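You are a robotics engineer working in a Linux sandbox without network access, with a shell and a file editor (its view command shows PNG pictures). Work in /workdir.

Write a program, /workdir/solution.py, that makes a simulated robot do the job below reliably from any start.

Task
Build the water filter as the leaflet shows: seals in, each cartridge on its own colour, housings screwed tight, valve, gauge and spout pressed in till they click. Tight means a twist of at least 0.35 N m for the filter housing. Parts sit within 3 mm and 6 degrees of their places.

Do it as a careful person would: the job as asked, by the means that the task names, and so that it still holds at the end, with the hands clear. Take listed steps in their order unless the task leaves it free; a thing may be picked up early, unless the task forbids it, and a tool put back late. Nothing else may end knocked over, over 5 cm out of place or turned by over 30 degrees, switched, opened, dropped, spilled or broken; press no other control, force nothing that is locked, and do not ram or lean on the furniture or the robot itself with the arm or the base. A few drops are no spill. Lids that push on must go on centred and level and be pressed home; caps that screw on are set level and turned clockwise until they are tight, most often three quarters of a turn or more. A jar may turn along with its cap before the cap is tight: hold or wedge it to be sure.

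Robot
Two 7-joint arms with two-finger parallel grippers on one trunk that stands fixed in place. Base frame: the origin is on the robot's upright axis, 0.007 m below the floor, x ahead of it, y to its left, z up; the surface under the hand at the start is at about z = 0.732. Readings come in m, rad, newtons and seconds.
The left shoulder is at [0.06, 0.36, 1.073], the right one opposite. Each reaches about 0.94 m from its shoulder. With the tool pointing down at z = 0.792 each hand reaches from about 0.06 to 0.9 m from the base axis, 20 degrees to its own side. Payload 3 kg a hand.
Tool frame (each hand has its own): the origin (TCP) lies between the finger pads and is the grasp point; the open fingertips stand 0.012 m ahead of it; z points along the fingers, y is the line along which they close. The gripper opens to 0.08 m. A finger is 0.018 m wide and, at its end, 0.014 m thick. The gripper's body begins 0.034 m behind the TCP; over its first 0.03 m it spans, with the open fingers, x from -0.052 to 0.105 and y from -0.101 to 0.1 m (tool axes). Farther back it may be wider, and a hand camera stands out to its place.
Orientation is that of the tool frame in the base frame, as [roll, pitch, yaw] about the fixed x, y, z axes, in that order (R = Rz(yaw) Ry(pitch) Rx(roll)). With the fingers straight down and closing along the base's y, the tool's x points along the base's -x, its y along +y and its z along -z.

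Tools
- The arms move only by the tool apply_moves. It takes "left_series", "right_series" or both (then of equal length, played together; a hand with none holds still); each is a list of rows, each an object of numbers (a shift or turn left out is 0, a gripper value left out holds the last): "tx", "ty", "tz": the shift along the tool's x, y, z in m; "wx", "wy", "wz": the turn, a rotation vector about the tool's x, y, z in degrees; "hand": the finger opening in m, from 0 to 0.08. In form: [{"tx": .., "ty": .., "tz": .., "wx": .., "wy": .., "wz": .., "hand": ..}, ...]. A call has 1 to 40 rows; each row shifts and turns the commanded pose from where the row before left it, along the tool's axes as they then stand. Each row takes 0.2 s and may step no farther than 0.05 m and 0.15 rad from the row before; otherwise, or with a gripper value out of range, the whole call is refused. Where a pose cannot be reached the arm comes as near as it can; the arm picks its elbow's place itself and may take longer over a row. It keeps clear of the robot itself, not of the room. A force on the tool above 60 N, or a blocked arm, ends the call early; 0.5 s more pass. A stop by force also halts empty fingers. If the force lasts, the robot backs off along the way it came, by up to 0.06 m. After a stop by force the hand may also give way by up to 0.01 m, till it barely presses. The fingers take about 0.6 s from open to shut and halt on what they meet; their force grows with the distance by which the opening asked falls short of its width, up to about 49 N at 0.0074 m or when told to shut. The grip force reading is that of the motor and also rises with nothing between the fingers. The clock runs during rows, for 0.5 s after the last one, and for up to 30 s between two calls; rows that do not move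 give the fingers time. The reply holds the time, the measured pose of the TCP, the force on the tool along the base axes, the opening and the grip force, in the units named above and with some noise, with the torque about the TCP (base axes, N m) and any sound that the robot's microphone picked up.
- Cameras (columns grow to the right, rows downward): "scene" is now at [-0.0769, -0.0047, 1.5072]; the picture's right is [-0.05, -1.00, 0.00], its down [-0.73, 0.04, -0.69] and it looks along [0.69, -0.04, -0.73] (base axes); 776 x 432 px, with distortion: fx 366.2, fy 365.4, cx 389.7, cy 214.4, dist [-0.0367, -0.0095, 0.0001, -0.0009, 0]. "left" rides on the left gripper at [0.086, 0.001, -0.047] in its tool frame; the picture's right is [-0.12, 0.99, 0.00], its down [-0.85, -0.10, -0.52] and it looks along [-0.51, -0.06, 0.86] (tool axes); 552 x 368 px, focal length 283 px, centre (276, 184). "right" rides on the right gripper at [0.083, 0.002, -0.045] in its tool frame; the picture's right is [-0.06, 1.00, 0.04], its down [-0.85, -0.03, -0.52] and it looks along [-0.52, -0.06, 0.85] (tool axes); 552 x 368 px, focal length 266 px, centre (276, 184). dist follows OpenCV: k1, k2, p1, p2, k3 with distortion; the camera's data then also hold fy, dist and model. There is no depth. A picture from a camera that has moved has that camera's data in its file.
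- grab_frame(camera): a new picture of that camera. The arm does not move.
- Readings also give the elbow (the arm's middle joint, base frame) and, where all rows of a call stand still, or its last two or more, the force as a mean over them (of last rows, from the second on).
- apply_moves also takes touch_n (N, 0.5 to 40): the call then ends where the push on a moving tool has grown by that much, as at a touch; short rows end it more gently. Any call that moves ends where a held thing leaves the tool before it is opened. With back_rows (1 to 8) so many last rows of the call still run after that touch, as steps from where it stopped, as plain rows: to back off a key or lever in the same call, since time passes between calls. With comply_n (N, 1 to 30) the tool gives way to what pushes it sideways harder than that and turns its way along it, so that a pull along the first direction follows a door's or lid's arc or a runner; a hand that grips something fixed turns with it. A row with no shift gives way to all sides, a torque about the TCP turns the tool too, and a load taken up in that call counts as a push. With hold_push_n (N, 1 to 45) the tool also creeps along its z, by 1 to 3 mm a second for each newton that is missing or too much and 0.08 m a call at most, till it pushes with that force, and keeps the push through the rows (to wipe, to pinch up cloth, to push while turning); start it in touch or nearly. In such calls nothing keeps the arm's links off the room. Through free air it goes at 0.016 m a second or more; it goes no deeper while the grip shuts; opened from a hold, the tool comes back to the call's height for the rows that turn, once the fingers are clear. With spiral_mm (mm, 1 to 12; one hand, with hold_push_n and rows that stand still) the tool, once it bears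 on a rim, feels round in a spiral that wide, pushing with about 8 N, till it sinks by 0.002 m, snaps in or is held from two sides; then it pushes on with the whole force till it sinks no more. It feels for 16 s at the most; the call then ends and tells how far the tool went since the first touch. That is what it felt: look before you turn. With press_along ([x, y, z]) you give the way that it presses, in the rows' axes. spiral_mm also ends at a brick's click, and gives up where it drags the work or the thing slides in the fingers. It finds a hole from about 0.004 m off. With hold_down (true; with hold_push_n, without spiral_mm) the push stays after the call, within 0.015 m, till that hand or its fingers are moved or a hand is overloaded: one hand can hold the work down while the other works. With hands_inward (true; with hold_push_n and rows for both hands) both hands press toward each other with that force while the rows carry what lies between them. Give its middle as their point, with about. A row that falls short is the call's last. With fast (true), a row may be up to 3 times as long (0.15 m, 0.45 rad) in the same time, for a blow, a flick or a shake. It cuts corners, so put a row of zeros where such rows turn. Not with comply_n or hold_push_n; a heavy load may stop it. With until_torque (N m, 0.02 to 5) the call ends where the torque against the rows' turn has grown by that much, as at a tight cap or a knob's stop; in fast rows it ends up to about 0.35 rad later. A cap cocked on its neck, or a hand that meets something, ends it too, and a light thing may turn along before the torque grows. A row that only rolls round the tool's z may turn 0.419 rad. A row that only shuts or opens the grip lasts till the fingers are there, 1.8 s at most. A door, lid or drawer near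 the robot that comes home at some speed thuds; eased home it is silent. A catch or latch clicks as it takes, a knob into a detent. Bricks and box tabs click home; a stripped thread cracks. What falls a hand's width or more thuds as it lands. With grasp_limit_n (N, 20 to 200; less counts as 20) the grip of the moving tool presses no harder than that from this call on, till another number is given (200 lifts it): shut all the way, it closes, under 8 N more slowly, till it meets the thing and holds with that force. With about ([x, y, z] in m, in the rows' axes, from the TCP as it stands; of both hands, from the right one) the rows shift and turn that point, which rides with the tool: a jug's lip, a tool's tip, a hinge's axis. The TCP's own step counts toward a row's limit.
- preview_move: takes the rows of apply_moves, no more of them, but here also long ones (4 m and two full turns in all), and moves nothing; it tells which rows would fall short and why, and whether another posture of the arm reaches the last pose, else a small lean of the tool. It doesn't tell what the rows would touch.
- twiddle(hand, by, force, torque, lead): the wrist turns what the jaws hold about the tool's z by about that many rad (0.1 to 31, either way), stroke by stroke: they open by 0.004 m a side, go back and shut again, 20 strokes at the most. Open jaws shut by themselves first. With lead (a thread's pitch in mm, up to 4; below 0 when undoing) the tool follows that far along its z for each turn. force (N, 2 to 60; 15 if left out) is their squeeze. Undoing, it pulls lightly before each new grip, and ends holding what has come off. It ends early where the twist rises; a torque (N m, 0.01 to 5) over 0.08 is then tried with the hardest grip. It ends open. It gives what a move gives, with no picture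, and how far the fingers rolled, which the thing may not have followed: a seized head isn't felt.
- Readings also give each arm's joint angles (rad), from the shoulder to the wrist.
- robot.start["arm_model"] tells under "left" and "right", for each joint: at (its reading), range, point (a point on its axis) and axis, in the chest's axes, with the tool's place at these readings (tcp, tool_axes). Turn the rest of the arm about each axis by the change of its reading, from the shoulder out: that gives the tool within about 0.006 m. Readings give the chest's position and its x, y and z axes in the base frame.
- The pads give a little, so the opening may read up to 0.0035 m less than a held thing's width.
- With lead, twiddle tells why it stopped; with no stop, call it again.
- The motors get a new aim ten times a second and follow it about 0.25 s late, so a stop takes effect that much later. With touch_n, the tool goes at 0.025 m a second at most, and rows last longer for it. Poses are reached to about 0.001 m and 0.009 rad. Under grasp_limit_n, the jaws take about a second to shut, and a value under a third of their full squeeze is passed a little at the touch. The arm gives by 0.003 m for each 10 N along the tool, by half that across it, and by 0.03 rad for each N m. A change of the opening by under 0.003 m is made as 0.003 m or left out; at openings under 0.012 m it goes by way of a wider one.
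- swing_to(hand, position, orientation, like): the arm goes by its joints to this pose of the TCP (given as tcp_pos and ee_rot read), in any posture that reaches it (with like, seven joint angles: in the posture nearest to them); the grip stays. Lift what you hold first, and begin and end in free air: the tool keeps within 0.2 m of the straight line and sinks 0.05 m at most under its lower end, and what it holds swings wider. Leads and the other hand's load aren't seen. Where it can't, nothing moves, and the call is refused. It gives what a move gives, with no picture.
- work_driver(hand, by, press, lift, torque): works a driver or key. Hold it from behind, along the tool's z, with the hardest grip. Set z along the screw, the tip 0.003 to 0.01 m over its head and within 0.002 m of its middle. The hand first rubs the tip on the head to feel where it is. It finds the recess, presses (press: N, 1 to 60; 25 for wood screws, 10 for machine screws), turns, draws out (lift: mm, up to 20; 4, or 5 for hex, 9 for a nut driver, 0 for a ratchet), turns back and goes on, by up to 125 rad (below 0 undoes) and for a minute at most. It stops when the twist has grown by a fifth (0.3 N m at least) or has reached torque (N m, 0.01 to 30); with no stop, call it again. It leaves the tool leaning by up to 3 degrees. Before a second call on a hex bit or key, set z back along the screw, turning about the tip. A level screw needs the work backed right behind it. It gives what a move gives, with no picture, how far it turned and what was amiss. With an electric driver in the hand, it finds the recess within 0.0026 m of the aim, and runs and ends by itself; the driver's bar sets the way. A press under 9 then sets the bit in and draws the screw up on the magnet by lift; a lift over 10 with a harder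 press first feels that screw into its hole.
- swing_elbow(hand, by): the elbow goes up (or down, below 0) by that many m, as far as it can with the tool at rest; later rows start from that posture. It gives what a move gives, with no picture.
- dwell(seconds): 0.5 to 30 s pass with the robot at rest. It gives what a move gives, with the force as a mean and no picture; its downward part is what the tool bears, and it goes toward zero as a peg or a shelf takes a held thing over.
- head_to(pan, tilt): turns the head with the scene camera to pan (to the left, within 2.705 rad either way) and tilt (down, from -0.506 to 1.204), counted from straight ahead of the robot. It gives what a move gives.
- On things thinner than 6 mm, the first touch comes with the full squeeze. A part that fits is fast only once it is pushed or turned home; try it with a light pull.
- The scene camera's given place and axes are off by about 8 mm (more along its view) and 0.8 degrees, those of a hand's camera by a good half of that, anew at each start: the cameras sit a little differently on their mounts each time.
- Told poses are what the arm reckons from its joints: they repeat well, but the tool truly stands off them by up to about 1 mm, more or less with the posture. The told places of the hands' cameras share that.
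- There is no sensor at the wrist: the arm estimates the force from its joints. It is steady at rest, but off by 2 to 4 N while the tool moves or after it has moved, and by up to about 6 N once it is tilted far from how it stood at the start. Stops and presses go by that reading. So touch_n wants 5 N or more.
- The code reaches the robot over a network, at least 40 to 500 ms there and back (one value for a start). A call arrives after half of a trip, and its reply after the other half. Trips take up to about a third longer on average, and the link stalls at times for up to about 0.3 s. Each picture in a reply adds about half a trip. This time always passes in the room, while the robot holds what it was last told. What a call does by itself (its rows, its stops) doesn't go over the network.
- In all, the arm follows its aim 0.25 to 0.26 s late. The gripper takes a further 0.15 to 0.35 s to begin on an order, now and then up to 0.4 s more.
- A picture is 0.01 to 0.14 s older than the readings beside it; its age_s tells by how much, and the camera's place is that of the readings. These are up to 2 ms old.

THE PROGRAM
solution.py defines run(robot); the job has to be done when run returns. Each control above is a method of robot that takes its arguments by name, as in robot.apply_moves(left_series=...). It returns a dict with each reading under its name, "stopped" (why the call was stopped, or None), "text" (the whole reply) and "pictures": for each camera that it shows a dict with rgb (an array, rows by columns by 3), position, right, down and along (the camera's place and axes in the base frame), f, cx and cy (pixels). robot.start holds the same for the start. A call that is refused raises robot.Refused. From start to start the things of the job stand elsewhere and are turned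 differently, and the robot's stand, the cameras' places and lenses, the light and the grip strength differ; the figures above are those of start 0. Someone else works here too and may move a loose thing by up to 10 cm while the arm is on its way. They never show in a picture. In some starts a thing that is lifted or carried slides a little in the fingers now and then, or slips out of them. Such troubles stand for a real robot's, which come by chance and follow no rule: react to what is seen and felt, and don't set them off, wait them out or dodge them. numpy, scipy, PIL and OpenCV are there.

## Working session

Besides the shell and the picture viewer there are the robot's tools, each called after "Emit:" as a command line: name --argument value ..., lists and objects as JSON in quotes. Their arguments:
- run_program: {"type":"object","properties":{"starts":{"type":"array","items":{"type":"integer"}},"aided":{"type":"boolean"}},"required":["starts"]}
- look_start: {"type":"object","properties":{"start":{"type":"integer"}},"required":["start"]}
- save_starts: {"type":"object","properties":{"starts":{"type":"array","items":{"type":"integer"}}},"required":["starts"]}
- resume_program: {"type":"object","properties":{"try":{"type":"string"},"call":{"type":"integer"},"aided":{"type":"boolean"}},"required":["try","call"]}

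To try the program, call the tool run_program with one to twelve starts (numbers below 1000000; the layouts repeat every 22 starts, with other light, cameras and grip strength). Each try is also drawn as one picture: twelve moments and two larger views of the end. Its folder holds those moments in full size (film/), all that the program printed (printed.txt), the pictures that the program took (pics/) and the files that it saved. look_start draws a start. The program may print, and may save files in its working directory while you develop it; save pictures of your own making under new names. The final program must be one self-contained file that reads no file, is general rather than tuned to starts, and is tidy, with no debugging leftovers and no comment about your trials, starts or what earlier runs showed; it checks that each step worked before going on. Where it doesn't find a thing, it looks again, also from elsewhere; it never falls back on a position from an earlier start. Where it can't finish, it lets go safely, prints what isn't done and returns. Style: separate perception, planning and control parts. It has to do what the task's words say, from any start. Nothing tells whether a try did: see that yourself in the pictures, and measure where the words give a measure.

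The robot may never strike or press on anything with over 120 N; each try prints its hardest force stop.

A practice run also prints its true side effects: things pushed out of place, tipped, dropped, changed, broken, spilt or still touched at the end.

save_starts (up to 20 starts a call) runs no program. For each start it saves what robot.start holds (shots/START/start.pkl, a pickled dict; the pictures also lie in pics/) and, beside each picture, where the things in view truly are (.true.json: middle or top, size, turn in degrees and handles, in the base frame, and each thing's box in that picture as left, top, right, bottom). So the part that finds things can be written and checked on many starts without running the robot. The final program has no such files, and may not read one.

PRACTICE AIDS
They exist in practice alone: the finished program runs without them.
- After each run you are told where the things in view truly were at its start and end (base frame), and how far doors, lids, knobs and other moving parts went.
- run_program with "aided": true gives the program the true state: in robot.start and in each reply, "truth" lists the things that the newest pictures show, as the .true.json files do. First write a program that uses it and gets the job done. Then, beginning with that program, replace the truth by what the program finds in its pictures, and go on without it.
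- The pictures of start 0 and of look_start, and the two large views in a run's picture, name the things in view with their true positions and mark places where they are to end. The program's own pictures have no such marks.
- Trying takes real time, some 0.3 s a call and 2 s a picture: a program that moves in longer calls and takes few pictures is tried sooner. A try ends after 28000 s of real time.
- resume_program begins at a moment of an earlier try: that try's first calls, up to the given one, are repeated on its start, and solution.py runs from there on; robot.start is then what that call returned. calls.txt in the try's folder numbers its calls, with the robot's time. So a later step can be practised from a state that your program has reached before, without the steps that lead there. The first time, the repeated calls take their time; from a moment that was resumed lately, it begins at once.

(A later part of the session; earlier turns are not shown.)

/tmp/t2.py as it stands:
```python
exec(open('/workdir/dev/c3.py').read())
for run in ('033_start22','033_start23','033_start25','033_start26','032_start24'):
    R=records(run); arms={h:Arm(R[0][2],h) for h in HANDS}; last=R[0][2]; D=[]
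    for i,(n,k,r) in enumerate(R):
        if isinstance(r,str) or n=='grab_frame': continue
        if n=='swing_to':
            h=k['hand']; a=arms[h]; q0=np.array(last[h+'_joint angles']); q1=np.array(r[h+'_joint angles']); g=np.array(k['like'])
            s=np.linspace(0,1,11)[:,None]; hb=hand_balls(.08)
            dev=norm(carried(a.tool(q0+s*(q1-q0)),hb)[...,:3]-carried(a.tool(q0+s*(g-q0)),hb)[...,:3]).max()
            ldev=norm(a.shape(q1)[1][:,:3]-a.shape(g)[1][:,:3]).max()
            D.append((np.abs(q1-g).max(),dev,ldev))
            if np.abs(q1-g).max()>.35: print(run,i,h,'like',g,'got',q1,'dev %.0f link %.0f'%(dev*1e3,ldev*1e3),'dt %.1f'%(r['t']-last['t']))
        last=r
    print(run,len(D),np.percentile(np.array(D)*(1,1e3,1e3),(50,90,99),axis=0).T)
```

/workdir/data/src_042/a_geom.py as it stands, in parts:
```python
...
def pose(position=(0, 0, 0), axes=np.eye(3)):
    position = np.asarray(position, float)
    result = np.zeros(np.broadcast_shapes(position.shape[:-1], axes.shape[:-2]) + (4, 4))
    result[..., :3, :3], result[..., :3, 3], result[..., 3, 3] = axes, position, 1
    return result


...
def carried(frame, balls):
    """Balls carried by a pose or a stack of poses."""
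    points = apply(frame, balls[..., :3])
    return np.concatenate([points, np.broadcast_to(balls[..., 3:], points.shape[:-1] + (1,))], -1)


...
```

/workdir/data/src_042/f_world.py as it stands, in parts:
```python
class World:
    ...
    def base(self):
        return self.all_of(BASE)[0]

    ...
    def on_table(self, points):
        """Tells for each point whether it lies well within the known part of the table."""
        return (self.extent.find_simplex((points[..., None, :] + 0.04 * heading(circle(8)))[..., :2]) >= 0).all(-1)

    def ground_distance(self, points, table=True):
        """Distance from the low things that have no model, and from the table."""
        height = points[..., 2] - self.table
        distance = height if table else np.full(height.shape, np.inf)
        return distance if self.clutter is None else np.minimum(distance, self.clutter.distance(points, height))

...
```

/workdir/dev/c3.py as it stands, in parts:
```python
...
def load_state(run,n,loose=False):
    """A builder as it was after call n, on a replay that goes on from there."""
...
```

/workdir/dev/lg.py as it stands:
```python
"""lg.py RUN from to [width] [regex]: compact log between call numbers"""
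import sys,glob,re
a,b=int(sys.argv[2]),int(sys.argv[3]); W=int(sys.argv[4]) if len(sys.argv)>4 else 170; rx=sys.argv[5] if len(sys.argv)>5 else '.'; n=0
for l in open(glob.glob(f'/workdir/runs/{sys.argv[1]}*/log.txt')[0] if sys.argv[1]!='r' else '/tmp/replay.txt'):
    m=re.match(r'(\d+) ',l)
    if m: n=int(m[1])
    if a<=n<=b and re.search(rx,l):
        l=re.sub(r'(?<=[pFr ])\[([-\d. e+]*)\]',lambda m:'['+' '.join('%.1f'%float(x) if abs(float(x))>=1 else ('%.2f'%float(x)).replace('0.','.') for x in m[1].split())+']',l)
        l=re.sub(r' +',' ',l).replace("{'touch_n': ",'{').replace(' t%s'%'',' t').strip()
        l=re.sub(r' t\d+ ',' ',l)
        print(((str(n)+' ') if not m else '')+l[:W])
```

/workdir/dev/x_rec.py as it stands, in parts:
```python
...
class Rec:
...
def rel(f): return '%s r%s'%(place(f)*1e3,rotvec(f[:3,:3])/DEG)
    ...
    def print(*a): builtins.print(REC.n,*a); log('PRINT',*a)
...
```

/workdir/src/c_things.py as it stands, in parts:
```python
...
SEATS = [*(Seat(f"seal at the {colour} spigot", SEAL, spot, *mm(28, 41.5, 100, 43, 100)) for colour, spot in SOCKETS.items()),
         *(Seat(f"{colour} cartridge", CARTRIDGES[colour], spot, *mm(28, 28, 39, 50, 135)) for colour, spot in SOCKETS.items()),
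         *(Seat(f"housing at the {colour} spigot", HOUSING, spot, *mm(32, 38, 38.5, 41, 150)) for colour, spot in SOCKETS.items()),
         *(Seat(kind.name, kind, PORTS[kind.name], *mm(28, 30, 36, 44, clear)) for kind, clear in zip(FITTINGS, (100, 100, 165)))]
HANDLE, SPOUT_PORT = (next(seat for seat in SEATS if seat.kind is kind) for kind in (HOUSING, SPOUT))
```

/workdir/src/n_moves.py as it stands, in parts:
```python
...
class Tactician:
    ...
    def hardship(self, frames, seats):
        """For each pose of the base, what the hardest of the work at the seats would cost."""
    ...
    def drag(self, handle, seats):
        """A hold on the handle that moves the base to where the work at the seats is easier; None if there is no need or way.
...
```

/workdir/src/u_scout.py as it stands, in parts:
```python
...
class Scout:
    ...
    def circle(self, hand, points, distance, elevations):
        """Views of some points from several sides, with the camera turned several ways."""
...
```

View /workdir/runs/043_start101/film.png

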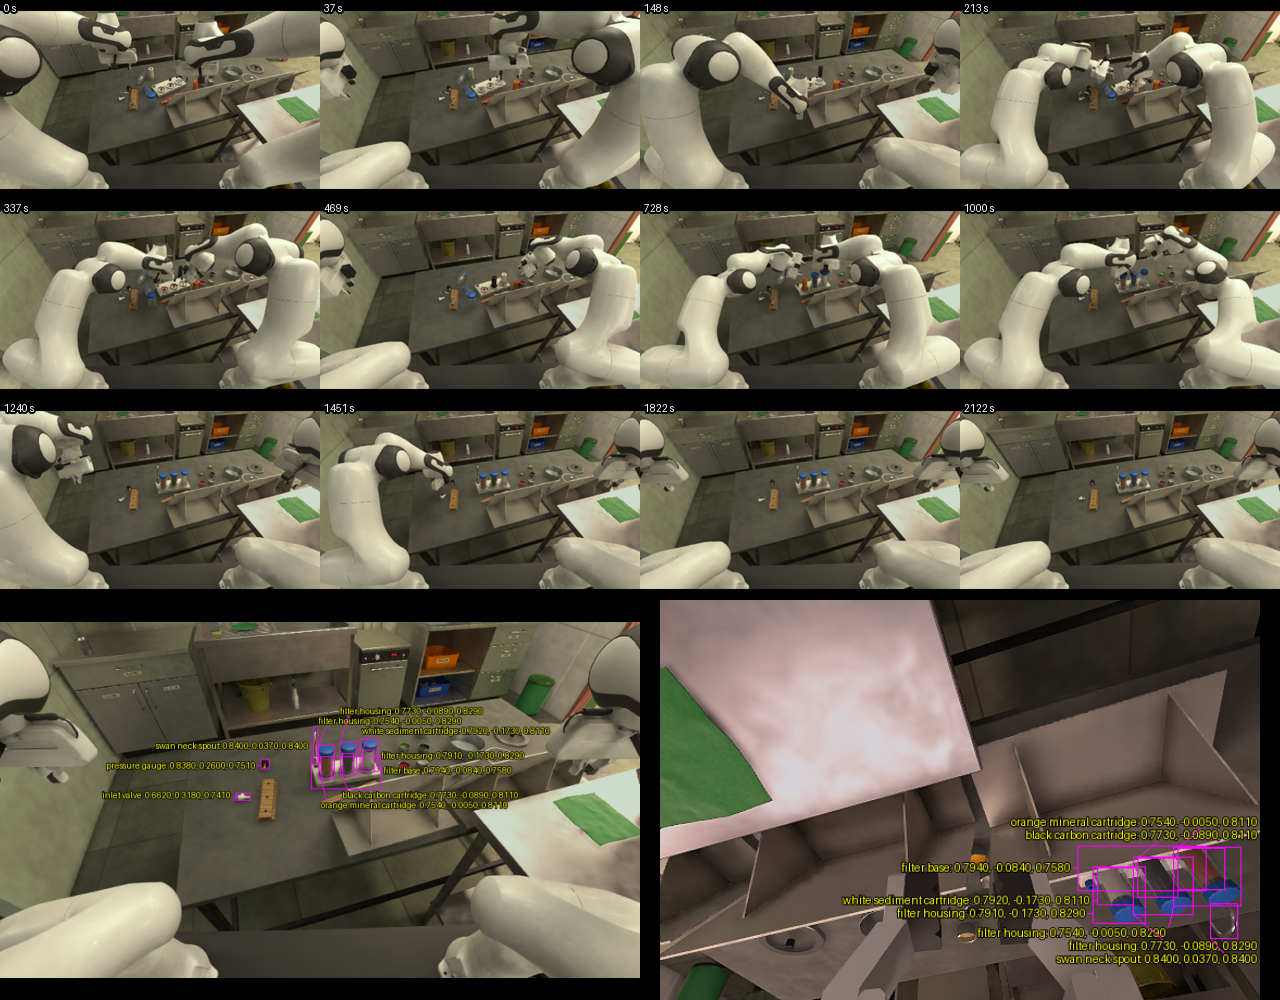

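```bash
cd /workdir && cp -r src data/src_043 && cat src/n_moves.py && cat dev/c3.py
```

```text
DETOUR, TOO_HARD = 3.0, 6.5
FINGERTIPS = Grasp(pose(12.1 * MM * EZ) @ DOWN, 15 * MM, 22 * MM)
SHUT_TIPS = [Grasp(turned(EZ, turn) @ pose(9 * MM * abs(np.sin(tilt)) * EZ) @ turned(EY, tilt) @ FINGERTIPS.frame, 0.0, 0.0, abs(tilt))
             for turn in circle(4) for tilt in np.array(both_ways(0, 20, 40, 60)) * DEG]


@dataclass
class Hold:
    """A way to take or leave a thing: the tool's poses and postures when drawn back, at the thing, and after the move."""
    hand: str
    grasp: Grasp
    tools: np.ndarray
    joints: np.ndarray
    cost: float

    @property
    def frame(self):
        return self.tools[1] @ inverse(self.grasp.frame)


class Station:
    """What it costs to take or leave a thing, by hand, by pose of the thing and by grasp."""

    def __init__(self, planner, thing, frames, grasps, rise=LIFT, extra=0.0, leaving=False, touched=(), back=0.0):
        tools = frames[:, None] @ np.array([grasp.frame for grasp in grasps])
        paths = np.stack([backed(tools, APPROACH), backed(tools, APPROACH / 2), tools,
                          raised(backed(tools, back / 2), rise / 2), raised(backed(tools, back), rise)], 2).reshape(-1, 5, 4, 4)
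        costs = (np.broadcast_to(extra, (2, *tools.shape[:2])) + [grasp.cost for grasp in grasps]).reshape(2, -1)
        costs[:, paths[:, 2, 2, 2] > 0.3] = np.inf
        openings = np.tile([grasp.release if leaving else grasp.opening for grasp in grasps], len(frames))
        live = np.isfinite(costs).any(0)
        costs[:, live] += planner.hand_cost(paths[live], openings[live], (thing,), touched, thing.kind.lowest(frames[0]))
        joints, costs = zip(*(planner.stops(hand, paths[:, ::2], cost) for hand, cost in zip(HANDS, costs)))
        self.grasps, self.paths = grasps, paths[:, ::2].reshape(*tools.shape[:2], 3, 4, 4)
        self.joints, self.costs = np.reshape(joints, (2, *tools.shape[:2], 3, 7)), np.reshape(costs, (2, *tools.shape[:2]))

    def best(self, extra=0.0):
        """The cheapest hold, given further costs by hand, pose and grasp; None if there is none."""
        total = self.costs + extra
        hand, frame, grasp = index = np.unravel_index(total.argmin(), total.shape)
        if np.isfinite(total[index]):
            return Hold(HANDS[hand], self.grasps[grasp], self.paths[frame, grasp], self.joints[index], total[index])
        return None

    @property
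    def least(self):
        return self.costs.min(1, keepdims=True)


def only(hand):
    return np.where(np.array(HANDS) == hand, 0, np.inf)[:, None, None]


class Tactician:
    """Chooses hands, grasps and places for moving things."""

    def __init__(self, planner):
        self.planner, self.world = planner, planner.world

    def standing_cost(self, thing, frames, least, ample, skip=()):
        """How tight it is for the thing itself at each pose."""
        rooms = [self.planner.rooms(carried(batch, thing.kind.balls), (thing, *skip), table=False).min(-1)
                 for batch in batches(frames, 200)]
        return crowding(np.concatenate(rooms), least, ample)

    def taking(self, thing):
        """Taking a thing where it is: straight up or, if there is no room for that, back along the way that the hand came."""
        under = REST if thing.middle[2] < self.world.table + REST_TOP + 6 * MM else BASE
        station = partial(Station, self.planner, thing, thing.kind.spins(thing.pose), thing.kind.grasps,
                          touched=self.world.all_of(REST, under) if thing.kind is SEAL else ())
        upward = station()
        return upward if upward.costs.min() < np.inf or thing.kind is SPOUT else station(rise=3 * MM, back=APPROACH)

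    def seating(self, thing, seat, grasps, turns=24):
        """Setting a part loosely into its seat. A fitting may go in at any turn, since it can be turned there."""
        base = self.world.base
        spins = wrap(circle(turns))
        frames = seat.frame(base, seat.loose) @ turned(EZ, spins)
        extra = np.zeros(len(spins))
        if not thing.kind.round:
            extra = (spins != 0) * 2.0 + 0.5 * np.abs(spins) + self.standing_cost(thing, frames, 4 * MM, 10 * MM, (base,))
        return Station(self.planner, thing, frames, grasps, seat.clear - seat.loose, extra[:, None], leaving=True,
                       touched=(base,) if thing.kind is SEAL else ())

    def spots(self, thing, count=400, rests=()):
        """Poses on free parts of the table, in the given ways of resting or the usual ones, with their costs."""
        kind, random = thing.kind, np.random.default_rng(0)
        rests = np.array([rest for rest in rests or kind.rests[:2] if kind.lowest(rest) < 2 * MM])
        x, y, yaw = random.uniform((0.4, -0.5, -np.pi), (0.8, 0.5, np.pi), (6 * count, 3)).T
        frames = flat_pose(x, y, self.world.table, yaw) @ rests[random.integers(len(rests), size=len(x))]
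        costs = self.standing_cost(thing, frames, 0.02, FAR) + np.where(self.world.on_table(place(frames)), 0, np.inf)
        best = np.argsort(costs, kind="stable")[:count]
        return frames[best], costs[best]

    def probe(self):
        """A way to set the fingertips on a free part of the table, near the base."""
        patch = Thing(SEAL, np.eye(4))
        frames, costs = self.spots(patch)
        costs = costs + 5 * norm(place(frames) - place(self.world.base.pose))
        return Station(self.planner, patch, frames, [FINGERTIPS], extra=costs[:, None]).best()

    def detour(self, thing, grasps, before, after):
        """The best way to set a thing down so as to take it anew; None if there is none.

        Before and after are costs by hand and grasp: of the given grasps so far, and of the kind's grasps from then on.
        """
        spots, costs = self.spots(thing)
        frames = thing.kind.spins(spots[:, None], 4)
        spins = frames.shape[1]
        leaving = Station(self.planner, thing, np.vstack(frames), grasps, extra=costs.repeat(spins)[:, None] + before, leaving=True)
        chosen = np.argsort(leaving.costs.min((0, 2)).reshape(-1, spins).min(1))[:100]
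        again = Station(self.planner, thing, np.vstack(frames[chosen]), thing.kind.grasps, extra=after + DETOUR)
        onward = np.full(len(spots), np.inf)
        onward[chosen] = again.costs.min((0, 2)).reshape(-1, spins).min(1)
        return leaving.best(onward.repeat(spins)[:, None])

    def unloading(self, hand):
        """A way to set down a hand's load so that it rests or, failing that, as it hangs; None if there is none."""
        load, grasps = self.planner.limbs[hand].load, [self.planner.limbs[hand].grasp]
        hanging = pose(axes=load.pose[:3, :3])
        frames, costs = self.spots(load, rests=[raised(hanging, -load.kind.lowest(hanging))])
        return (self.detour(load, grasps, only(hand), 0.0)
                or Station(self.planner, load, frames, grasps, extra=costs[:, None] + only(hand), leaving=True).best())

    def pick(self, thing, seat, reluctance):
        """The hold in which to take a part that is bound for a seat, and the one to set it down in if that is better by far enough."""
        grasps = thing.kind.grasps
        taking, seating = self.taking(thing), self.seating(thing, seat, grasps)
        direct = (taking.least + seating.least).min() - reluctance
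        if taking.costs.min() + seating.costs.min() + 2 * DETOUR < direct:
            easiest = np.argsort(taking.costs.min((0, 1)))[:6]
            leaving = self.detour(thing, [grasps[index] for index in easiest], taking.least[..., easiest], seating.least)
            if leaving and leaving.cost < direct:
                return taking.best(only(leaving.hand) + [0 if grasp is leaving.grasp else np.inf for grasp in grasps]), leaving
        return taking.best(seating.least), None

    def along(self, thing, ways, grasps, extra=0.0, moving=()):
        """The best hold that takes a thing along one of the ways (ways by poses), with others moving along."""
        tools = (ways[:, None] @ np.array([grasp.frame for grasp in grasps])[:, None]).reshape(-1, *ways.shape[1:])
        paths = np.concatenate([backed(tools[:, :1], APPROACH), tools, backed(tools[:, -1:], APPROACH)], 1)
        openings = np.tile([grasp.release for grasp in grasps], len(ways))
        costs = (np.broadcast_to(extra, len(ways))[:, None] + [grasp.cost for grasp in grasps]).ravel()
        costs += np.maximum(self.planner.hand_cost(paths[:, :2], openings, (thing,)),
                            self.planner.hand_cost(paths[:, 2:], openings, (thing, *moving)))
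        joints, costs = map(np.array, zip(*(self.planner.stops(hand, paths, costs, haste=0.3) for hand in HANDS)))
        hand, best = np.unravel_index(costs.argmin(), costs.shape)
        return Hold(HANDS[hand], grasps[best % len(grasps)], paths[best], joints[hand, best], costs[hand, best])

    def stroke(self, thing, turn, grasps):
        """A hold that turns an upright thing about its axis by as much of the given angle as can be; and that angle."""
        starts, found = thing.kind.spins(thing.pose, 24), []
        for share in (1, 0.75, 0.55, 0.4, 0.28, 0.18):
            loss = 2.5 * np.log(1 / share) + (share < 1)
            if all(hold.cost > loss + 0.5 for hold, _ in found):
                angles = np.linspace(0, share * turn, int(abs(share * turn) / 0.4) + 2)
                found.append((self.along(thing, starts[:, None] @ turned(EZ, angles), grasps, loss), angles[-1]))
        hold, angle = min(found, key=lambda option: option[0].cost)
        if hold.cost == np.inf:
            raise Failure(f"no hand can turn the {thing.kind.name}")
        return hold, angle

    def shove(self, thing):
        """A way for the shut fingertips to push a thing out into the open; None if there is none."""
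        random, count, balls = self.planner.random, 3000, carried(thing.pose, thing.kind.balls)
        yaws, lengths = random.uniform((-np.pi, 0.02), (np.pi, 0.15), (count, 2)).T
        aims, shares = random.choice(balls, count), np.linspace(0, 1, 9)
        x, y, z = (aims[:, :3] + aims[:, 3:] * random.uniform((-1, -1, -0.8), (1, 1, 0.6), (count, 3))).T
        lines = flat_pose(x, y, np.maximum(z, self.world.table + 2 * MM), yaws)
        ahead, aside, _, radii = np.moveaxis(carried(inverse(lines), balls), -1, 0)
        rear = np.where(np.abs(aside) < radii + 14 * MM, ahead - radii, 0).min(1)
        ways = lines[:, None] @ pose((rear[:, None] - 20 * MM + (lengths[:, None] + 8 * MM) * shares)[..., None] * EX)
        moved = shifted(thing.pose, (lengths[:, None] * shares)[..., None] * heading(yaws)[:, None])
        pressed = min(self.planner.rooms(balls, (thing,), table=False).min(), 0) - 2 * MM
        costs = self.standing_cost(thing, moved, pressed, 5 * MM).mean(1) + 2 * self.standing_cost(thing, moved[:, -1], 8 * MM, 40 * MM)
        costs += 12 * lengths + 4 * np.abs(aside.mean(1)) / thing.kind.reach + 60 * (z - self.world.table)
        costs += 5 * ~self.world.on_table(place(moved[:, -1]))
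        tips = self.planner.rooms(carried(ways, mm((0, 0, 9, 9))), (thing,), table=False).min((1, 2))
        best = np.argsort(costs + crowding(tips, 2.2 * MM, 7 * MM))[:60]
        hold = self.along(None, ways[best], SHUT_TIPS, costs[best], (thing,))
        return hold if hold.cost < np.inf else None

    def overreach(self, frames, seats):
        """For each pose of the base, a rough cost of how far a wrist has to go from a shoulder to work at the seats."""
        shoulders = np.array([limb.arm.shoulder for limb in self.planner.limbs.values()])
        needs = [norm(apply(frames, seat.spot + wrists)[..., None, :] - shoulders).min((-1, -2)) - easy
                 for seat in seats for wrists, easy in WRISTS[seat.kind]]
        return 250 * np.max(needs, axis=0, initial=0)

    def handy(self, kind):
        """The grasps in which a kind can be taken with ease, where it is or from elsewhere on the table."""
        part = Thing(kind, np.eye(4))
        frames = np.vstack(kind.spins(self.spots(part, 80)[0][:, None], 4))
        stations = [Station(self.planner, part, frames, kind.grasps), *map(self.taking, self.world.loose(kind))]
        return [grasp for grasp, *costs in zip(kind.grasps, *(station.costs.min((0, 1)) for station in stations)) if min(costs) < 4]

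    def hardship(self, frames, seats):
        """For each pose of the base, what the hardest of the work at the seats would cost."""
        if seats[0].kind not in FITTINGS:
            return self.overreach(frames, seats)
        world, before, costs = self.world, self.world.base.pose, np.zeros(len(frames))
        for seat in seats:
            part, handy = Thing(seat.kind, np.eye(4)), self.handy(seat.kind) or seat.kind.grasps
            for index, frame in enumerate(frames):
                world.move_base(frame)
                pressing = self.seating(part, seat, part.kind.grasps, 24 if part.kind.round else 1)
                costs[index] = max(costs[index], pressing.costs.min() + self.seating(part, seat, handy).costs.min())
            world.move_base(before)
        return costs

    def drag(self, handle, seats):
        """A hold on the handle that moves the base to where the work at the seats is easier; None if there is no need or way.

        By a housing the base can only be turned clockwise, since the other way undoes the thread; and it should stay within reach.
        """
        base, random, count = self.world.base, self.planner.random, 2500
        now = self.hardship(base.pose[None], seats)[0]
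        if now < TOO_HARD:
            return None
        shifts, yaws = random.laplace(0, 0.07, (count, 3)) * (1, 1, 0), wrap(random.laplace(0, 0.6, count))
        shares = np.linspace(0, 1, 7)
        if handle is not base:
            yaws, shares = -5.2 * random.uniform(0, 1, count) ** 2, np.linspace(0, 1, 13)
        ways = shifted(base.pose @ turned(EZ, yaws[:, None] * shares), shifts[:, None] * shares[:, None])
        costs = np.where(self.world.on_table(place(ways[:, -1])), 5 * norm(shifts) + 0.7 * np.abs(yaws), np.inf)
        costs += self.standing_cost(base, ways[:, 2:], 6 * MM, 30 * MM, self.world.mounted).mean(1)
        costs += (handle is not base) * self.overreach(ways[:, -1], [HANDLE])
        order, totals = np.argsort(costs + self.overreach(ways[:, -1], seats) / 2 + random.uniform(0, 3, count)), np.full(count, np.inf)
        for likely in batches(order[:80], 20):
            hardships = self.hardship(ways[likely, -1], seats)
            totals[likely] = costs[likely] + np.where(hardships < now - 2, hardships, np.inf)
            best = np.argsort(totals)[:5]
            paths = handle.kind.spins((ways[best] @ inverse(base.pose) @ handle.pose)[:, :, None], 24).swapaxes(1, 2)
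            hold = self.along(handle, np.vstack(paths), [grasp for grasp in handle.kind.grasps if grasp.tilt < 40 * DEG],
                              totals[best].repeat(paths.shape[1]), (base, *self.world.mounted))
            if hold.cost < TOO_HARD + 1:
                break
        return hold if hold.cost < np.inf else None


def wrist_points(tilt=0.0, *sides):
    """Where the wrist is, from a spot of the base, when the hand works there tilted towards each of the sides; in degrees."""
    return 0.05 * EZ + 0.207 * (np.cos(tilt * DEG) * EZ + np.sin(tilt * DEG) * heading(np.array(sides or [0]) * DEG))


WRISTS = {HOUSING: [(wrist_points(), 0.77)], VALVE: [(wrist_points(60, 180, 225, 270), 0.72), (wrist_points(25, 250), 0.73)],
          GAUGE: [(wrist_points(30, 270), 0.73)], SPOUT: [(wrist_points(), 0.78)]}
import sys; __name__='x'; A=sys.argv[1:]
exec(open('/workdir/dev/replay.py').read())
def views_of(run):
    R=records(run); start=decode(R[0][2])
    class Rb: pass
    rb=Rb(); rb.start=start; rig=Rig(rb); w=World(.73); sc=Scout(rig,Tactician(Planner(w,rig.limbs)),None); out={}
    for i,(n,k,r) in enumerate(R[1:],1):
        if isinstance(r,str): continue
        if n=='grab_frame':
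            rig.picture=lambda c: decode(r)['pictures'][c]; v=sc.view(k['camera']); v.truth=r.get('truth',[]); v.hand=k['camera']; out[i]=v
        else: rig.note(r)
    for c in sc.cameras.values(): c.grey=table_colour([v for v in list(out.values())[:10] if v.camera is c],.725)
    return sc,out
def true_base(v):
    t=[t for t in v.truth if 'base' in t['name']]
    return t and flat_pose(*t[0]['centre'][:2],t[0]['foot_top_z'][0],t[0]['yaw']*DEG)

class REC: n=0; truth=[]
from functools import lru_cache
records=lru_cache(4)(records)
@lru_cache(8)
def states(run): return pickle.load(open((glob.glob(f'/workdir/runs/{run}*/states.pkl')+[f'/workdir/data/states/{run}.pkl'])[0],'rb'))
def load_state(run,n,loose=False):
    """A builder as it was after call n, on a replay that goes on from there."""
    global REC,_logf
    S=states(run)[n]; rp=Replay(run); _logf=sys.stdout if os.environ.get('V') else open('/tmp/replay.txt','a'); REC=Rec(rp); b=Builder(REC); rp.i=REC.n=n
    w=b.world; w.table=S['table']; w.extent=None if S['extent'] is None else Delaunay(S['extent'])
    K={k.name:k for k in [BASE,LEAFLET,UNSEEN,*STOCK]}
    w.things=[Thing(K[k],p) for k,p,m in S['things']]
    for t,(k,p,m) in zip(w.things,S['things']):
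        if m: w.mount(t)
    if S['clutter']:
        g=Grid((0,0),(1,1),.1); g.__dict__=S['clutter'][0]; w.clutter=Clutter(g,{}); w.clutter.gaps={k:v.astype(float) for k,v in S['clutter'][1].items()}
    for h,c in b.scout.cameras.items(): c.pose,c.grey=S['cams'][h]
    b.rig.aims=dict(S['aims']); b.parts={SEATS[s]:w.things[t] for s,t in S['parts'].items() if t is not None}
    b.rig.reply=next(r[2] for r in rp.R[n::-1] if r[0]!='grab_frame' and not isinstance(r[2],str))
    for h,l in b.rig.limbs.items():
        l.joints,l.tool,l.opening,i,g=S['limbs'][h]; l.load=None if i is None else w.things[i]; l.grasp=g and Grasp(**{k:g[k] for k in ('frame','width','opening','cost')})
    return b
def views_at(run,n,calls):
    b=load_state(run,n); R=records(run); out=[]
    for i in calls:
        if R[i][0]=='grab_frame':
            bb=load_state(run,i-1); bb.scout.cameras=b.scout.cameras; v=bb.scout.view(R[i][1]['camera']); v.truth=R[i][2].get('truth',[]); v.n=i; out.append(v)
    c=b.scout.cameras; b=load_state(run,n); b.scout.cameras=c; return b,out
```

```bash
cd /workdir && cat src/m_planning.py; python dev/lg.py 043_start101 380 720 200 'PRINT|=====|in_seat|relocate|pick|left the|load slid|heard|stroke|drag|shove'
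```

```text
# ======================================================================================
# Planning
# ======================================================================================

FAR = 0.05
FINGERS = 2 * len(FINGER_BALLS)
APPROACH = 0.06
LIFT = 0.07


class Failure(Exception):
    """A step could not be planned or did not work."""


@dataclass
class Limb:
    """One arm as it stands: its joints, its tool's pose, its opening and what it holds."""
    arm: Arm
    joints: np.ndarray
    tool: np.ndarray
    opening: float
    load: Thing = None
    grasp: Grasp = None

    def put(self, tool):
        self.tool = tool
        if self.load:
            self.load.pose = tool @ inverse(self.grasp.frame)

    def carried_balls(self):
        """Balls of the hand and its load, in the tool's frame."""
        balls = hand_balls(self.opening)
        return balls if self.load is None else np.vstack([balls, carried(inverse(self.grasp.frame), self.load.kind.balls)])

    def balls(self, joints=None):
        tool, links = self.arm.shape(self.joints if joints is None else joints)
        return np.concatenate([carried(tool, self.carried_balls()), links], -2)


@dataclass
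class Stop:
    """A short straight path of the tool, with a posture for each of its poses."""
    hand: str
    tools: np.ndarray
    joints: np.ndarray
    cost: float


def batches(items, size=500):
    return [items[start:start + size] for start in range(0, len(items), size)]


def crowding(room, least, ample):
    """The cost of having little room; infinite below the least."""
    return np.where(room < least, np.inf, 2.5 * np.clip((ample - room) / (ample - least), 0, 1) ** 2)


class Planner:
    """Finds postures and ways for the arms among the things of a world."""

    def __init__(self, world, limbs):
        self.world, self.limbs, self.random = world, limbs, np.random.default_rng(0)
        self.mishaps = []

    def rooms(self, balls, skip=(), table=True):
        """The free room round each ball, as far as it matters."""
        flat = balls.reshape(-1, 4)
        room = np.minimum(self.world.ground_distance(flat[:, :3], table) - flat[:, 3] + 1.5 * MM, FAR)
        loads = [limb.load for limb in self.limbs.values()]
        for thing in self.world.things:
            if thing not in skip and thing not in loads:
                near = np.nonzero(norm(flat[:, :3] - thing.middle) - flat[:, 3] < thing.kind.reach + FAR)[0]
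                if len(near):
                    distance = thing.kind.distance(apply(inverse(thing.pose), flat[near, :3]))
                    room[near] = np.minimum(room[near], distance - flat[near, 3])
        return room.reshape(balls.shape[:-1])

    def hand_cost(self, tools, openings, skip=(), touched=(), floor=0.0):
        """How tight it is for the hand along paths of poses (paths by poses); the fingers may meet what is touched."""
        costs = np.zeros(len(tools))
        for batch in batches(np.arange(len(tools))):
            balls = hand_balls(np.broadcast_to(openings[batch, None], tools[batch].shape[:-2]))
            balls = np.concatenate([apply(tools[batch], balls[..., :3]), balls[..., 3:]], -1)
            fingers = self.rooms(balls[..., :FINGERS, :], (*skip, *touched), table=False).min((-1, -2))
            fingers[(balls[..., 2] - balls[..., 3]).min((-1, -2)) < floor] = 0
            palm = self.rooms(balls[..., FINGERS:, :], skip).min((-1, -2))
            costs[batch] = 0.6 * crowding(fingers, 2.2 * MM, 7 * MM) + crowding(palm, 4 * MM, 18 * MM)
        return costs

    def arm_room(self, hand, joints):
        """The room that the links have from the things, and the hand from the robot's own body."""
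        tool, links = self.limbs[hand].arm.shape(joints)
        front = carried(tool, np.vstack([CAMERA_BALLS, PALM_BALLS[:22:3]]))
        own = np.minimum(ball_gap(front, links[..., :-3, :]), ball_gap(np.concatenate([front, links[..., 6:, :]], -2), TRUNK_BALLS))
        return np.minimum(self.rooms(links).min(-1), own + 0.01)

    def postures(self, hand, paths, rounds, avoid=None, haste=0.1):
        """The best postures along each path of poses (paths by poses) and their costs; each round tries one more."""
        limb = self.limbs[hand]
        options = limb.arm.solve(paths.reshape(-1, 4, 4)).reshape(*paths.shape[:2], -1, 7)
        strain = limb.arm.strain(options).max(1) + haste * np.nan_to_num(limb.arm.travel(options[:, 0], limb.joints))
        strain[~(np.abs(np.diff(options, axis=1)).max((1, 3), initial=0) < 0.9)] = np.inf
        joints, costs = np.full(paths.shape[:2] + (7,), np.nan), np.full(len(paths), np.inf)
        for _ in range(rounds):
            best = strain.argmin(1)
            rows = np.nonzero(strain.min(1) < costs)[0]
            if not len(rows):
                break
            chosen = options[rows, :, best[rows]]
            room = self.arm_room(hand, chosen).min(-1)
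            if avoid is not None:
                room = np.minimum(room, ball_gap(limb.balls(chosen), avoid).min(-1) - 0.01)
            total = strain[rows, best[rows]] + crowding(room, 0.003, 0.05) + 2 * crowding(room, 0.003, 0.02)
            better = total < costs[rows]
            costs[rows[better]], joints[rows[better]] = total[better], chosen[better]
            strain[rows] = np.where(limb.arm.travel(options[rows, 0], chosen[:, None, 0]) < 0.15, np.inf, strain[rows])
        return joints, costs

    def stops(self, hand, paths, costs, **options):
        """The best postures along the paths whose costs are finite, and the costs with theirs added.

        Poses of the tool like those in which something went wrong cost more.
        """
        joints = np.full(paths.shape[:2] + (7,), np.nan)
        costs, live = np.array(costs, float), np.nonzero(np.isfinite(costs))[0]
        for batch in batches(live):
            joints[batch], extra = self.postures(hand, paths[batch], 3 if len(live) > 400 else 10, **options)
            costs[batch] += extra
        for tool in self.mishaps:
            costs += 1.5 * np.exp(-(((paths - tool) * (2, 2, 2, 25)) ** 2).sum((2, 3)).min(1))
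        return joints, costs

    def best_stop(self, hand, paths, costs, **options):
        joints, costs = self.stops(hand, paths, costs, **options)
        best = costs.argmin()
        return Stop(hand, paths[best], joints[best], costs[best]) if np.isfinite(costs[best]) else None

    # ---- ways between postures

    def posture_room(self, hand, joints):
        limb = self.limbs[hand]
        balls = limb.balls(joints)
        room = np.minimum(self.rooms(balls).min(-1), self.arm_room(hand, joints) + 0.015)
        return np.minimum(room, ball_gap(balls, self.limbs[other(hand)].balls()) - 0.01)

    def route(self, hand, goal):
        """Postures that lead to the goal, joined by straight lines in the joints' space; None if there is no way."""
        tries = ((0.03, 30), (0.03, 80), (0.02, 30), (0.02, 80), (0.012, 30), (0.012, 80))
        return next(filter(None, (self.route_within(hand, goal, margin, count) for margin, count in tries)), None)

    def route_within(self, hand, goal, margin, count):
        """A route that keeps a margin except near its ends, among so many scattered postures."""
        arm, start = self.limbs[hand].arm, self.limbs[hand].joints
        ends = np.array([start, goal])
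        end_rooms = self.posture_room(hand, ends)

        def free(joints):
            allowed = end_rooms - 0.003 + 0.1 * arm.travel(joints[:, None], ends)
            return self.posture_room(hand, joints) >= np.minimum(allowed.min(1), margin)

        def clear(a, b):
            shares = np.linspace(0, 1, int(arm.travel(a, b) / 0.012) + 3)[1:-1, None]
            return all(free(a + part * (b - a)).all() for part in (shares[2::5], shares) if len(part))

        if clear(start, goal):
            return [goal]
        nodes = self.via_postures(arm, start, goal, count)
        nodes = np.vstack([ends, nodes[free(nodes)]])
        way = lazy_path(arm.travel(nodes[:, None], nodes) + 0.15, lambda i, j: clear(nodes[i], nodes[j]))
        return way and list(nodes[way[1:]])

    def via_postures(self, arm, start, goal, count):
        """Postures worth passing through: raised ones near the straight way, and scattered ones."""
        line = start + np.linspace(0, 1, 5)[:, None] * (goal - start)
        raised = np.vstack([line - lift * np.eye(7)[1] for lift in (0.12, 0.3, 0.55)])
        tools = arm.tool(np.array([start, goal]))
        away = [np.array([shifted(tool, height * EZ) for height in (0.05, 0.12, 0.22, 0.34)] + [backed(tool, 0.08)]) for tool in tools]
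        options = [arm.solve(poses) for poses in away]
        near = [option[np.nan_to_num(arm.travel(option, end), nan=9).argmin()] for group, end in zip(options, (start, goal))
                for option in group]
        loose = self.random.choice(raised, count)
        loose = loose + self.random.normal(size=(count, 7)) * (0.3, 0.2, 0.25, 0.3, 0.5, 0.4, 0.6)
        nodes = np.vstack([raised, near, loose])
        return nodes[np.isfinite(arm.strain(nodes))]

    def rest_posture(self, hand):
        """The arm drawn aside, out of the other's way and out of the head camera's view."""
        side = 1 if hand == "left" else -1
        tools = np.array([[pose((x, side * 0.5, self.world.table + 0.44)) @ turned(EZ, yaw) @ DOWN]
                          for x in (0.3, 0.36) for yaw in (-1.2, 0, 1.2)])
        return self.best_stop(hand, tools, np.repeat([0.0, 0.3], 3), haste=0.5).joints[0]

    # ---- places to look from

    def viewpoint(self, hand, points, mount, distance=0.22, elevation=55 * DEG, unlike=(), unrolled=(), work=()):
        """A posture from which the hand's camera sees the points.

        The view is unlike the given directions, and the picture's right is unlike the unrolled ones.
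        It leaves the other arm room for the postures of its work.
        """
        limb, target = self.limbs[hand], np.mean(points, axis=0)
        sides = np.array([np.cos(up) * heading(azimuth) + np.sin(up) * EZ
                          for up in np.array([8, 22, 38, 54, 70]) * DEG for azimuth in circle(16)] + [EZ])
        ranges = distance * np.array([1, 1.25, 1.6, 2.1])
        sides, ranges = np.tile(sides, (len(ranges), 1)), np.repeat(ranges, len(sides))
        eyes = target + ranges[:, None] * sides
        worker = replace(self.limbs[other(hand)], load=None)
        busy = np.vstack(worker.balls(np.vstack([worker.joints, *work])))
        seen = np.mean([self.world.visible(np.tile(point, (len(eyes), 1)), eyes, busy, slack=0.025) for point in points], axis=0)
        costs = 2.5 * np.log(ranges / distance) + 1.2 * (np.arcsin(sides[:, 2]) - elevation) ** 2 + 6 * (1 - seen)
        for side in unlike:
            costs += 2.5 * (sides @ unit(side)) ** 4
        rolls = turned(EZ, circle(8))
        for batch in np.array_split(np.argsort(costs), 5):
            tools = (pose(eyes[batch], axes_along(-sides[batch]))[:, None] @ rolls @ inverse(mount)).reshape(-1, 1, 4, 4)
            balls = carried(tools[:, 0], limb.carried_balls())
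            room = np.minimum(self.rooms(balls).min(-1), ball_gap(balls, busy) - 0.02)
            total = np.repeat(costs[batch], len(rolls)) + crowding(room, 0.018, 0.045)
            for right in unrolled:
                total += 2.5 * np.maximum(tools[:, 0, :3, 1] @ right, 0) ** 2
            stop = self.best_stop(hand, tools, total, avoid=busy, haste=0.8)
            if stop:
                return stop
        return None


def lazy_path(lengths, clear):
    """The shortest path from node 0 to node 1, asking as few edges as needed whether they are clear."""
    queue, done = [(lengths[0, 1], 0.0, [0])], set()
    for _ in range(400):
        while queue and queue[0][2][-1] in done:
            heapq.heappop(queue)
        if not queue:
            break
        _, length, way = heapq.heappop(queue)
        if len(way) > 1 and not clear(*way[-2:]):
            continue
        if way[-1] == 1:
            return way
        done.add(way[-1])
        for node in set(range(len(lengths))) - done:
            total = length + lengths[way[-1], node]
            heapq.heappush(queue, (total + lengths[node, 1] * (node != 1), total, way + [node]))
    return None
395 ===== housing at the orange spigot
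395 PRINT housing at the orange spigot: no housing can be seen
432 in_seat 0.01 [84.7 19.6 38.1] r[-9.0 -.44 .34] TE [30.5 -79.0 -6.0] yaw -15.0 tilt 0
440 relocate housing moved [-1.2 -.48 .00] 0.0deg TE [1.8 -1.1 -.40] yaw 78.0 tilt 90
440 ===== housing at the orange spigot
440 pick ['left tilt 105 w57 cost 2.1', 'left tilt 105 w57 cost 8.8']
454 pick ['left tilt 78 w58 cost 1.2', None]
470 load slid [-1.0 -.24 .98] r[.09 2.6 .34] in base [80.3 23.9 148.2] r[.20 2.6 -30.0] sup [.43 .46 .74 .45] d [.21 .23] TE [-.31 -1.2 1.2] yaw -27.0 tilt 3 | base 1 -0.41 0.05] yaw 106.0 tilt 0
473 load slid [.04 -.00 -.03] r[-.04 -.14 -.18] in base [85.3 22.9 46.7] r[.28 .06 -29.9] sup [.48 .49 .74 .62] d [.25 .23] TE [-.96 -.95 1.6] yaw -27.0 tilt 1 | base -0.87 0.05] yaw 106.0 tilt 0
476 load slid [-.22 -.23 .44] r[-.15 -.66 -.64] in base [88.2 22.4 45.7] r[.45 -1.0 -29.9] sup [.47 .52 .73 .62] d [.25 .23] TE [-.12 -1.6 1.6] yaw -27.0 tilt 0 | base -0.68 0.05] yaw 106.0 tilt 0
479 load slid [-.02 -.05 .06] r[.11 .61 .39] in base [84.4 21.8 46.5] r[-.25 .71 -29.9] sup [.48 .47 .74 .60] d [.25 .23] TE [-.81 -.84 1.8] yaw -27.0 tilt 1 | base 3 -0.59 0.05] yaw 106.0 tilt 0
482 load slid [-.03 .33 -.49] r[-.17 .16 -.69] in base [86.5 22.9 46.0] r[.47 .16 -29.9] sup [.47 .47 .75 .61] d [.25 .23] TE [-.01 -1.1 1.3] yaw -27.0 tilt 1 | base 8 -0.78 0.05] yaw 106.0 tilt 0
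486 stroke -4.30 of -4.30 left tilt 0 w58 cost 0.2
535 ===== valve
543 relocate valve moved [-.19 -1.1 .00] 0.0deg TE [-.53 -.55 -1.7] yaw -146.0 tilt 90
543 pick [None, None]
549 relocate spout moved [-.11 -.94 .00] 0.2deg TE [-.15 -.83 -.57] yaw 94.0 tilt 3
549 pick ['right tilt 30 w9 cost 3.7', None]
565 load slid [.10 .04 -.67] r[.00 -.00 .01] in base [115.0 -43.4 165.3] r[.02 .35 -104.7] sup [.47 .46 .36 .73 .79 .00] d [.29 .20 .17] TE [.61 .18 -.86] yaw -2.0 tilt 0 | base 6 -1.06 0.05] yaw 102.0 ti
571 load slid [.18 -.15 .70] r[.02 -.22 -.01] in base [114.7 -45.3 48.7] r[-.29 -.59 -105.2] sup [.58 .44 .36 .79 .75 .05] d [.26 .30 .17] TE [-.33 -.10 -.56] yaw -2.0 tilt 0 | base -1.08 0.05] yaw 102.0 
576 load slid [-1.0 -.11 -.33] r[-.06 .78 -.45] in base [116.3 -42.7 49.2] r[.75 .50 -104.4] sup [.45 .47 .33 .75 .71 .08] d [.30 .30 .17] TE [-.20 -.12 -.47] yaw -2.0 tilt 0 | base 9 -0.42 0.05] yaw 102.
581 load slid [-.06 .12 -.03] r[-.10 .26 -.12] in base [114.4 -43.7 49.1] r[.11 .37 -105.2] sup [.44 .44 .36 .71 .76 .06] d [.30 .30 .17] TE [-.87 -.01 -.57] yaw -3.0 tilt 0 | base 4 -0.86 0.05] yaw 102.0
592 relocate valve moved [.23 -.14 .00] 0.2deg TE [-.76 -.42 -1.7] yaw -146.0 tilt 90
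592 pick [None, None]
597 PRINT valve: no valve can be taken as it lies
636 in_seat 0.04 [-113.9 -44.7 25.9] r[-.78 2.1 -109.7] TE [-207.9 503.0 -45.1] yaw -127.0 tilt 90
636 ===== valve
643 relocate valve moved [-.15 .08 .00] 0.1deg TE [.26 -.79 -1.7] yaw -127.0 tilt 90
643 pick [None, None]
648 PRINT valve: no valve can be taken as it lies
686 in_seat 0.04 [-113.3 -44.3 25.5] r[-.52 4.0 -106.6] TE [-173.8 499.7 -44.9] yaw -127.0 tilt 90
686 ===== valve
693 relocate valve moved [.21 -.07 .00] 0.5deg TE [.29 -.32 -1.7] yaw -127.0 tilt 90
693 pick [None, None]
698 PRINT valve: no valve can be taken as it lies
```

```bash
cd /workdir && cat dev/t2.py; cat dev/hooks.py; python dev/lg.py 043_start101 0 540 200 'PRINT|=====|drag|hardship|draw' 
```

```text
exec(open('/workdir/dev/c3.py').read())
import time
for run in A:
    n=int(os.popen(f"python /workdir/dev/lg.py {run} 1 2000 60 '===== valve'").read().split()[0])
    b=load_state(run,n); t=b.tactician; w=b.world; seats=SEATS[9:]
    print(run,n,'now %.1f'%t.hardship(w.base.pose[None],seats)[0],rel(w.base.pose))
    for k in range(2):
        t0=time.time(); h=t.drag(b.parts[HANDLE],seats)
        if not h: print('  none'); break
        end=h.tools[-2]@inverse(h.tools[1])@w.base.pose
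        print('  ',h.hand,'cost %.1f tilt %.0f'%(h.cost,h.grasp.tilt/DEG),rel(end),'hard %.1f over %.1f'%(t.hardship(end[None],seats)[0],t.overreach(end[None],[HANDLE])[0]),'%.0fs'%(time.time()-t0))
hook(Scout,'refresh',lambda s,b,r,t,views,**k: log('   refresh',t.kind.name,'moved',(t.middle-apply(b,t.kind.middle))*1e3,'%.1fdeg'%(gap(b,t.pose)[1]/DEG),'sup %.2f like %.2f'%(support(t,views,s.world.things),likeness(t,views,s.world.things)),rel(s.world.mounted[t]) if t in s.world.mounted else '',tr(t)),lambda s,t,*a,**k:t.pose)
def _ml(s,b,views,hand,*a,**k):
    l=s.rig.limbs[hand]; w=s.world
    if views: log('   load slid',rel(inverse(l.grasp.frame)@b),'in base',rel(inverse(w.base.pose)@l.load.pose),'sup',np.array([[support(t,[v],w.things) for v in views] for t in (l.load,w.base)]).ravel(),'d',np.array([norm(place(v.pose)-place(l.load.pose)) for v in views]),tr(l.load),'| base',tr(w.base)[8:])
hook(Scout,'measure_load',_ml,lambda s,hand,*a,**k:s.rig.limbs[hand].grasp.frame)
hook(Scout,'calibrate',lambda s,b,r,*a: log('   cams',[rel(c.pose) for c in s.cameras.values()],'table %.4f'%s.world.table,tr(s.world.base)))
hook(Search,'best',lambda s,b,r,*a,**k: r and r[1] and log('   found',r[1].kind.name,'%.2f'%r[0],r[1].middle*1e3))
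hook(Builder,'fill',None,lambda s,seat: log('=====',seat.name))
hook(Tactician,'pick',lambda s,b,r,*a: log('   pick',[h and '%s tilt %.0f w%.0f cost %.1f'%(h.hand,h.grasp.tilt/DEG,h.grasp.width*1e3,h.cost) for h in r]))
hook(Scout,'relocate',lambda s,b,r,t,*a: log('   relocate',t.kind.name,'moved',(t.middle-apply(b,t.kind.middle))*1e3,'%.1fdeg'%(gap(b,t.pose)[1]/DEG),tr(t)),lambda s,t,*a,**k:t.pose)
hook(Tactician,'stroke',lambda s,b,r,t,turn,*a: r and log('   stroke %.2f of %.2f %s tilt %.0f w%.0f cost %.1f'%(r[1],turn,r[0].hand,r[0].grasp.tilt/DEG,r[0].grasp.width*1e3,r[0].cost)))
hook(Search,'in_seat',lambda s,b,r,t: log('   in_seat %.2f'%r[0],rel(inverse(s.world.base.pose)@r[1].pose),tr(r[1])))
def draw(v,things,focus,others,r=200,span=.06):
    sc=float(np.clip(r/(span*v.focal/norm(focus-place(v.pose))),1,8)); c=v.project(focus)[0]; c=np.clip(c,0,[552,368])
    M=np.array([[sc,0,r-sc*c[0]],[0,sc,r-sc*c[1]]]); im=cv2.warpAffine(np.clip(v.rgb/v.camera.grey*95,0,255).astype(np.uint8)[...,::-1].copy(),M,(2*r,2*r),flags=cv2.INTER_CUBIC)
    for t in things:
        l=outline(t,place(v.pose),span/25,others); l=l[v.shows(l.points)]
        for p in v.project(l.points)[0]@M[:,:2].T+M[:,2]:
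            x,y=int(round(p[0])),int(round(p[1]))
            if 0<=x<2*r and 0<=y<2*r: im[y:y+2,x:x+2]=(0,255,0)
    cv2.putText(im,str(REC.n),(4,18),0,.6,(0,255,255),2); return im
SHEET=[]; DRAW=[int(x) for x in os.environ.get('DRAW','').split(',') if x]
def show(views,things,focus,others):
    if REC.n in DRAW:
        SHEET.extend(draw(v,things,focus,others,span=float(os.environ.get('SPAN',.06))) for v in views[:4]); L=SHEET+[SHEET[0]*0]*(-len(SHEET)%4 if len(SHEET)>4 else 0)
        cv2.imwrite('/workdir/dev/a.png',np.vstack([np.hstack(L[i:i+4]) for i in range(0,len(L),4)]))
hook(Scout,'measure_load',lambda s,b,v,hand,*a,**k: v and show(v,[s.rig.limbs[hand].load,s.world.base],place(s.rig.limbs[hand].load.pose),s.world.things))
hook(Scout,'refresh',lambda s,b,r,t,views,**k: (t.kind is not BASE or os.environ.get('BASE')) and show(views,[t,s.world.base],t.middle,s.world.things))
if hasattr(Scout,'feel_table'): hook(Scout,'feel_table',lambda s,b,r: log('   table %.4f -> %.4f'%(b,s.world.table)),lambda s:s.world.table)
50 ===== seal at the black spigot
84 ===== seal at the white spigot
115 ===== seal at the orange spigot
170 ===== black cartridge
201 ===== white cartridge
224 ===== orange cartridge
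248 ===== housing at the black spigot
323 ===== housing at the white spigot
395 ===== housing at the orange spigot
395 PRINT housing at the orange spigot: no housing can be seen
440 ===== housing at the orange spigot
535 ===== valve
```

```bash
cd /workdir && export OMP_NUM_THREADS=1 && cat > dev/t5.py <<'EOF'
exec(open('/workdir/dev/c3.py').read())
import time
def topview(w,extra=(),name='/workdir/dev/a.png'):
    S=700; im=np.full((int(1.1*S),int(2*S),3),255,np.uint8)
    P=lambda p:(int((1-p[1])*S),int((1.25-p[0])*S))
    xs,ys=np.meshgrid(np.arange(.15,1.25,.005),np.arange(-1,1,.005)); pts=np.stack([xs.ravel(),ys.ravel(),np.full(xs.size,w.table+.01)],-1)
    d=w.ground_distance(pts,False); on=w.on_table(pts)
    for p in pts[on]: cv2.circle(im,P(p),3,(225,255,225),-1)
    for p in pts[d<.001]: cv2.circle(im,P(p),2,(0,0,255),-1)
    for t in list(w.things)+list(extra):
        for b in carried(t.pose,t.kind.balls): cv2.circle(im,P(b),max(1,int(b[3]*S)),(255,0,0) if t in extra else (90,90,90),1)
    cv2.imwrite(name,im)
if __name__=='x' and A:
  for run in A:
    n=int(os.popen(f"python /workdir/dev/lg.py {run} 1 2000 60 '===== valve'").read().split()[0])
    b=load_state(run,n); t=b.tactician; w=b.world; seats=SEATS[9:]
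    print(run,n,[ '%.1f'%t.hardship(w.base.pose[None],[s])[0] for s in seats],rel(w.base.pose))
    topview(w)
    t0=time.time(); h=t.drag(b.parts[HANDLE],seats); print(h and h.cost, time.time()-t0)
EOF
python dev/t5.py 043_start101
```

```text
043_start101 535 ['inf', 'inf', 'inf'] [793.89 -82.75 733.7 ] r[  0.     0.01 102.51]
None 264.8913621902466
```

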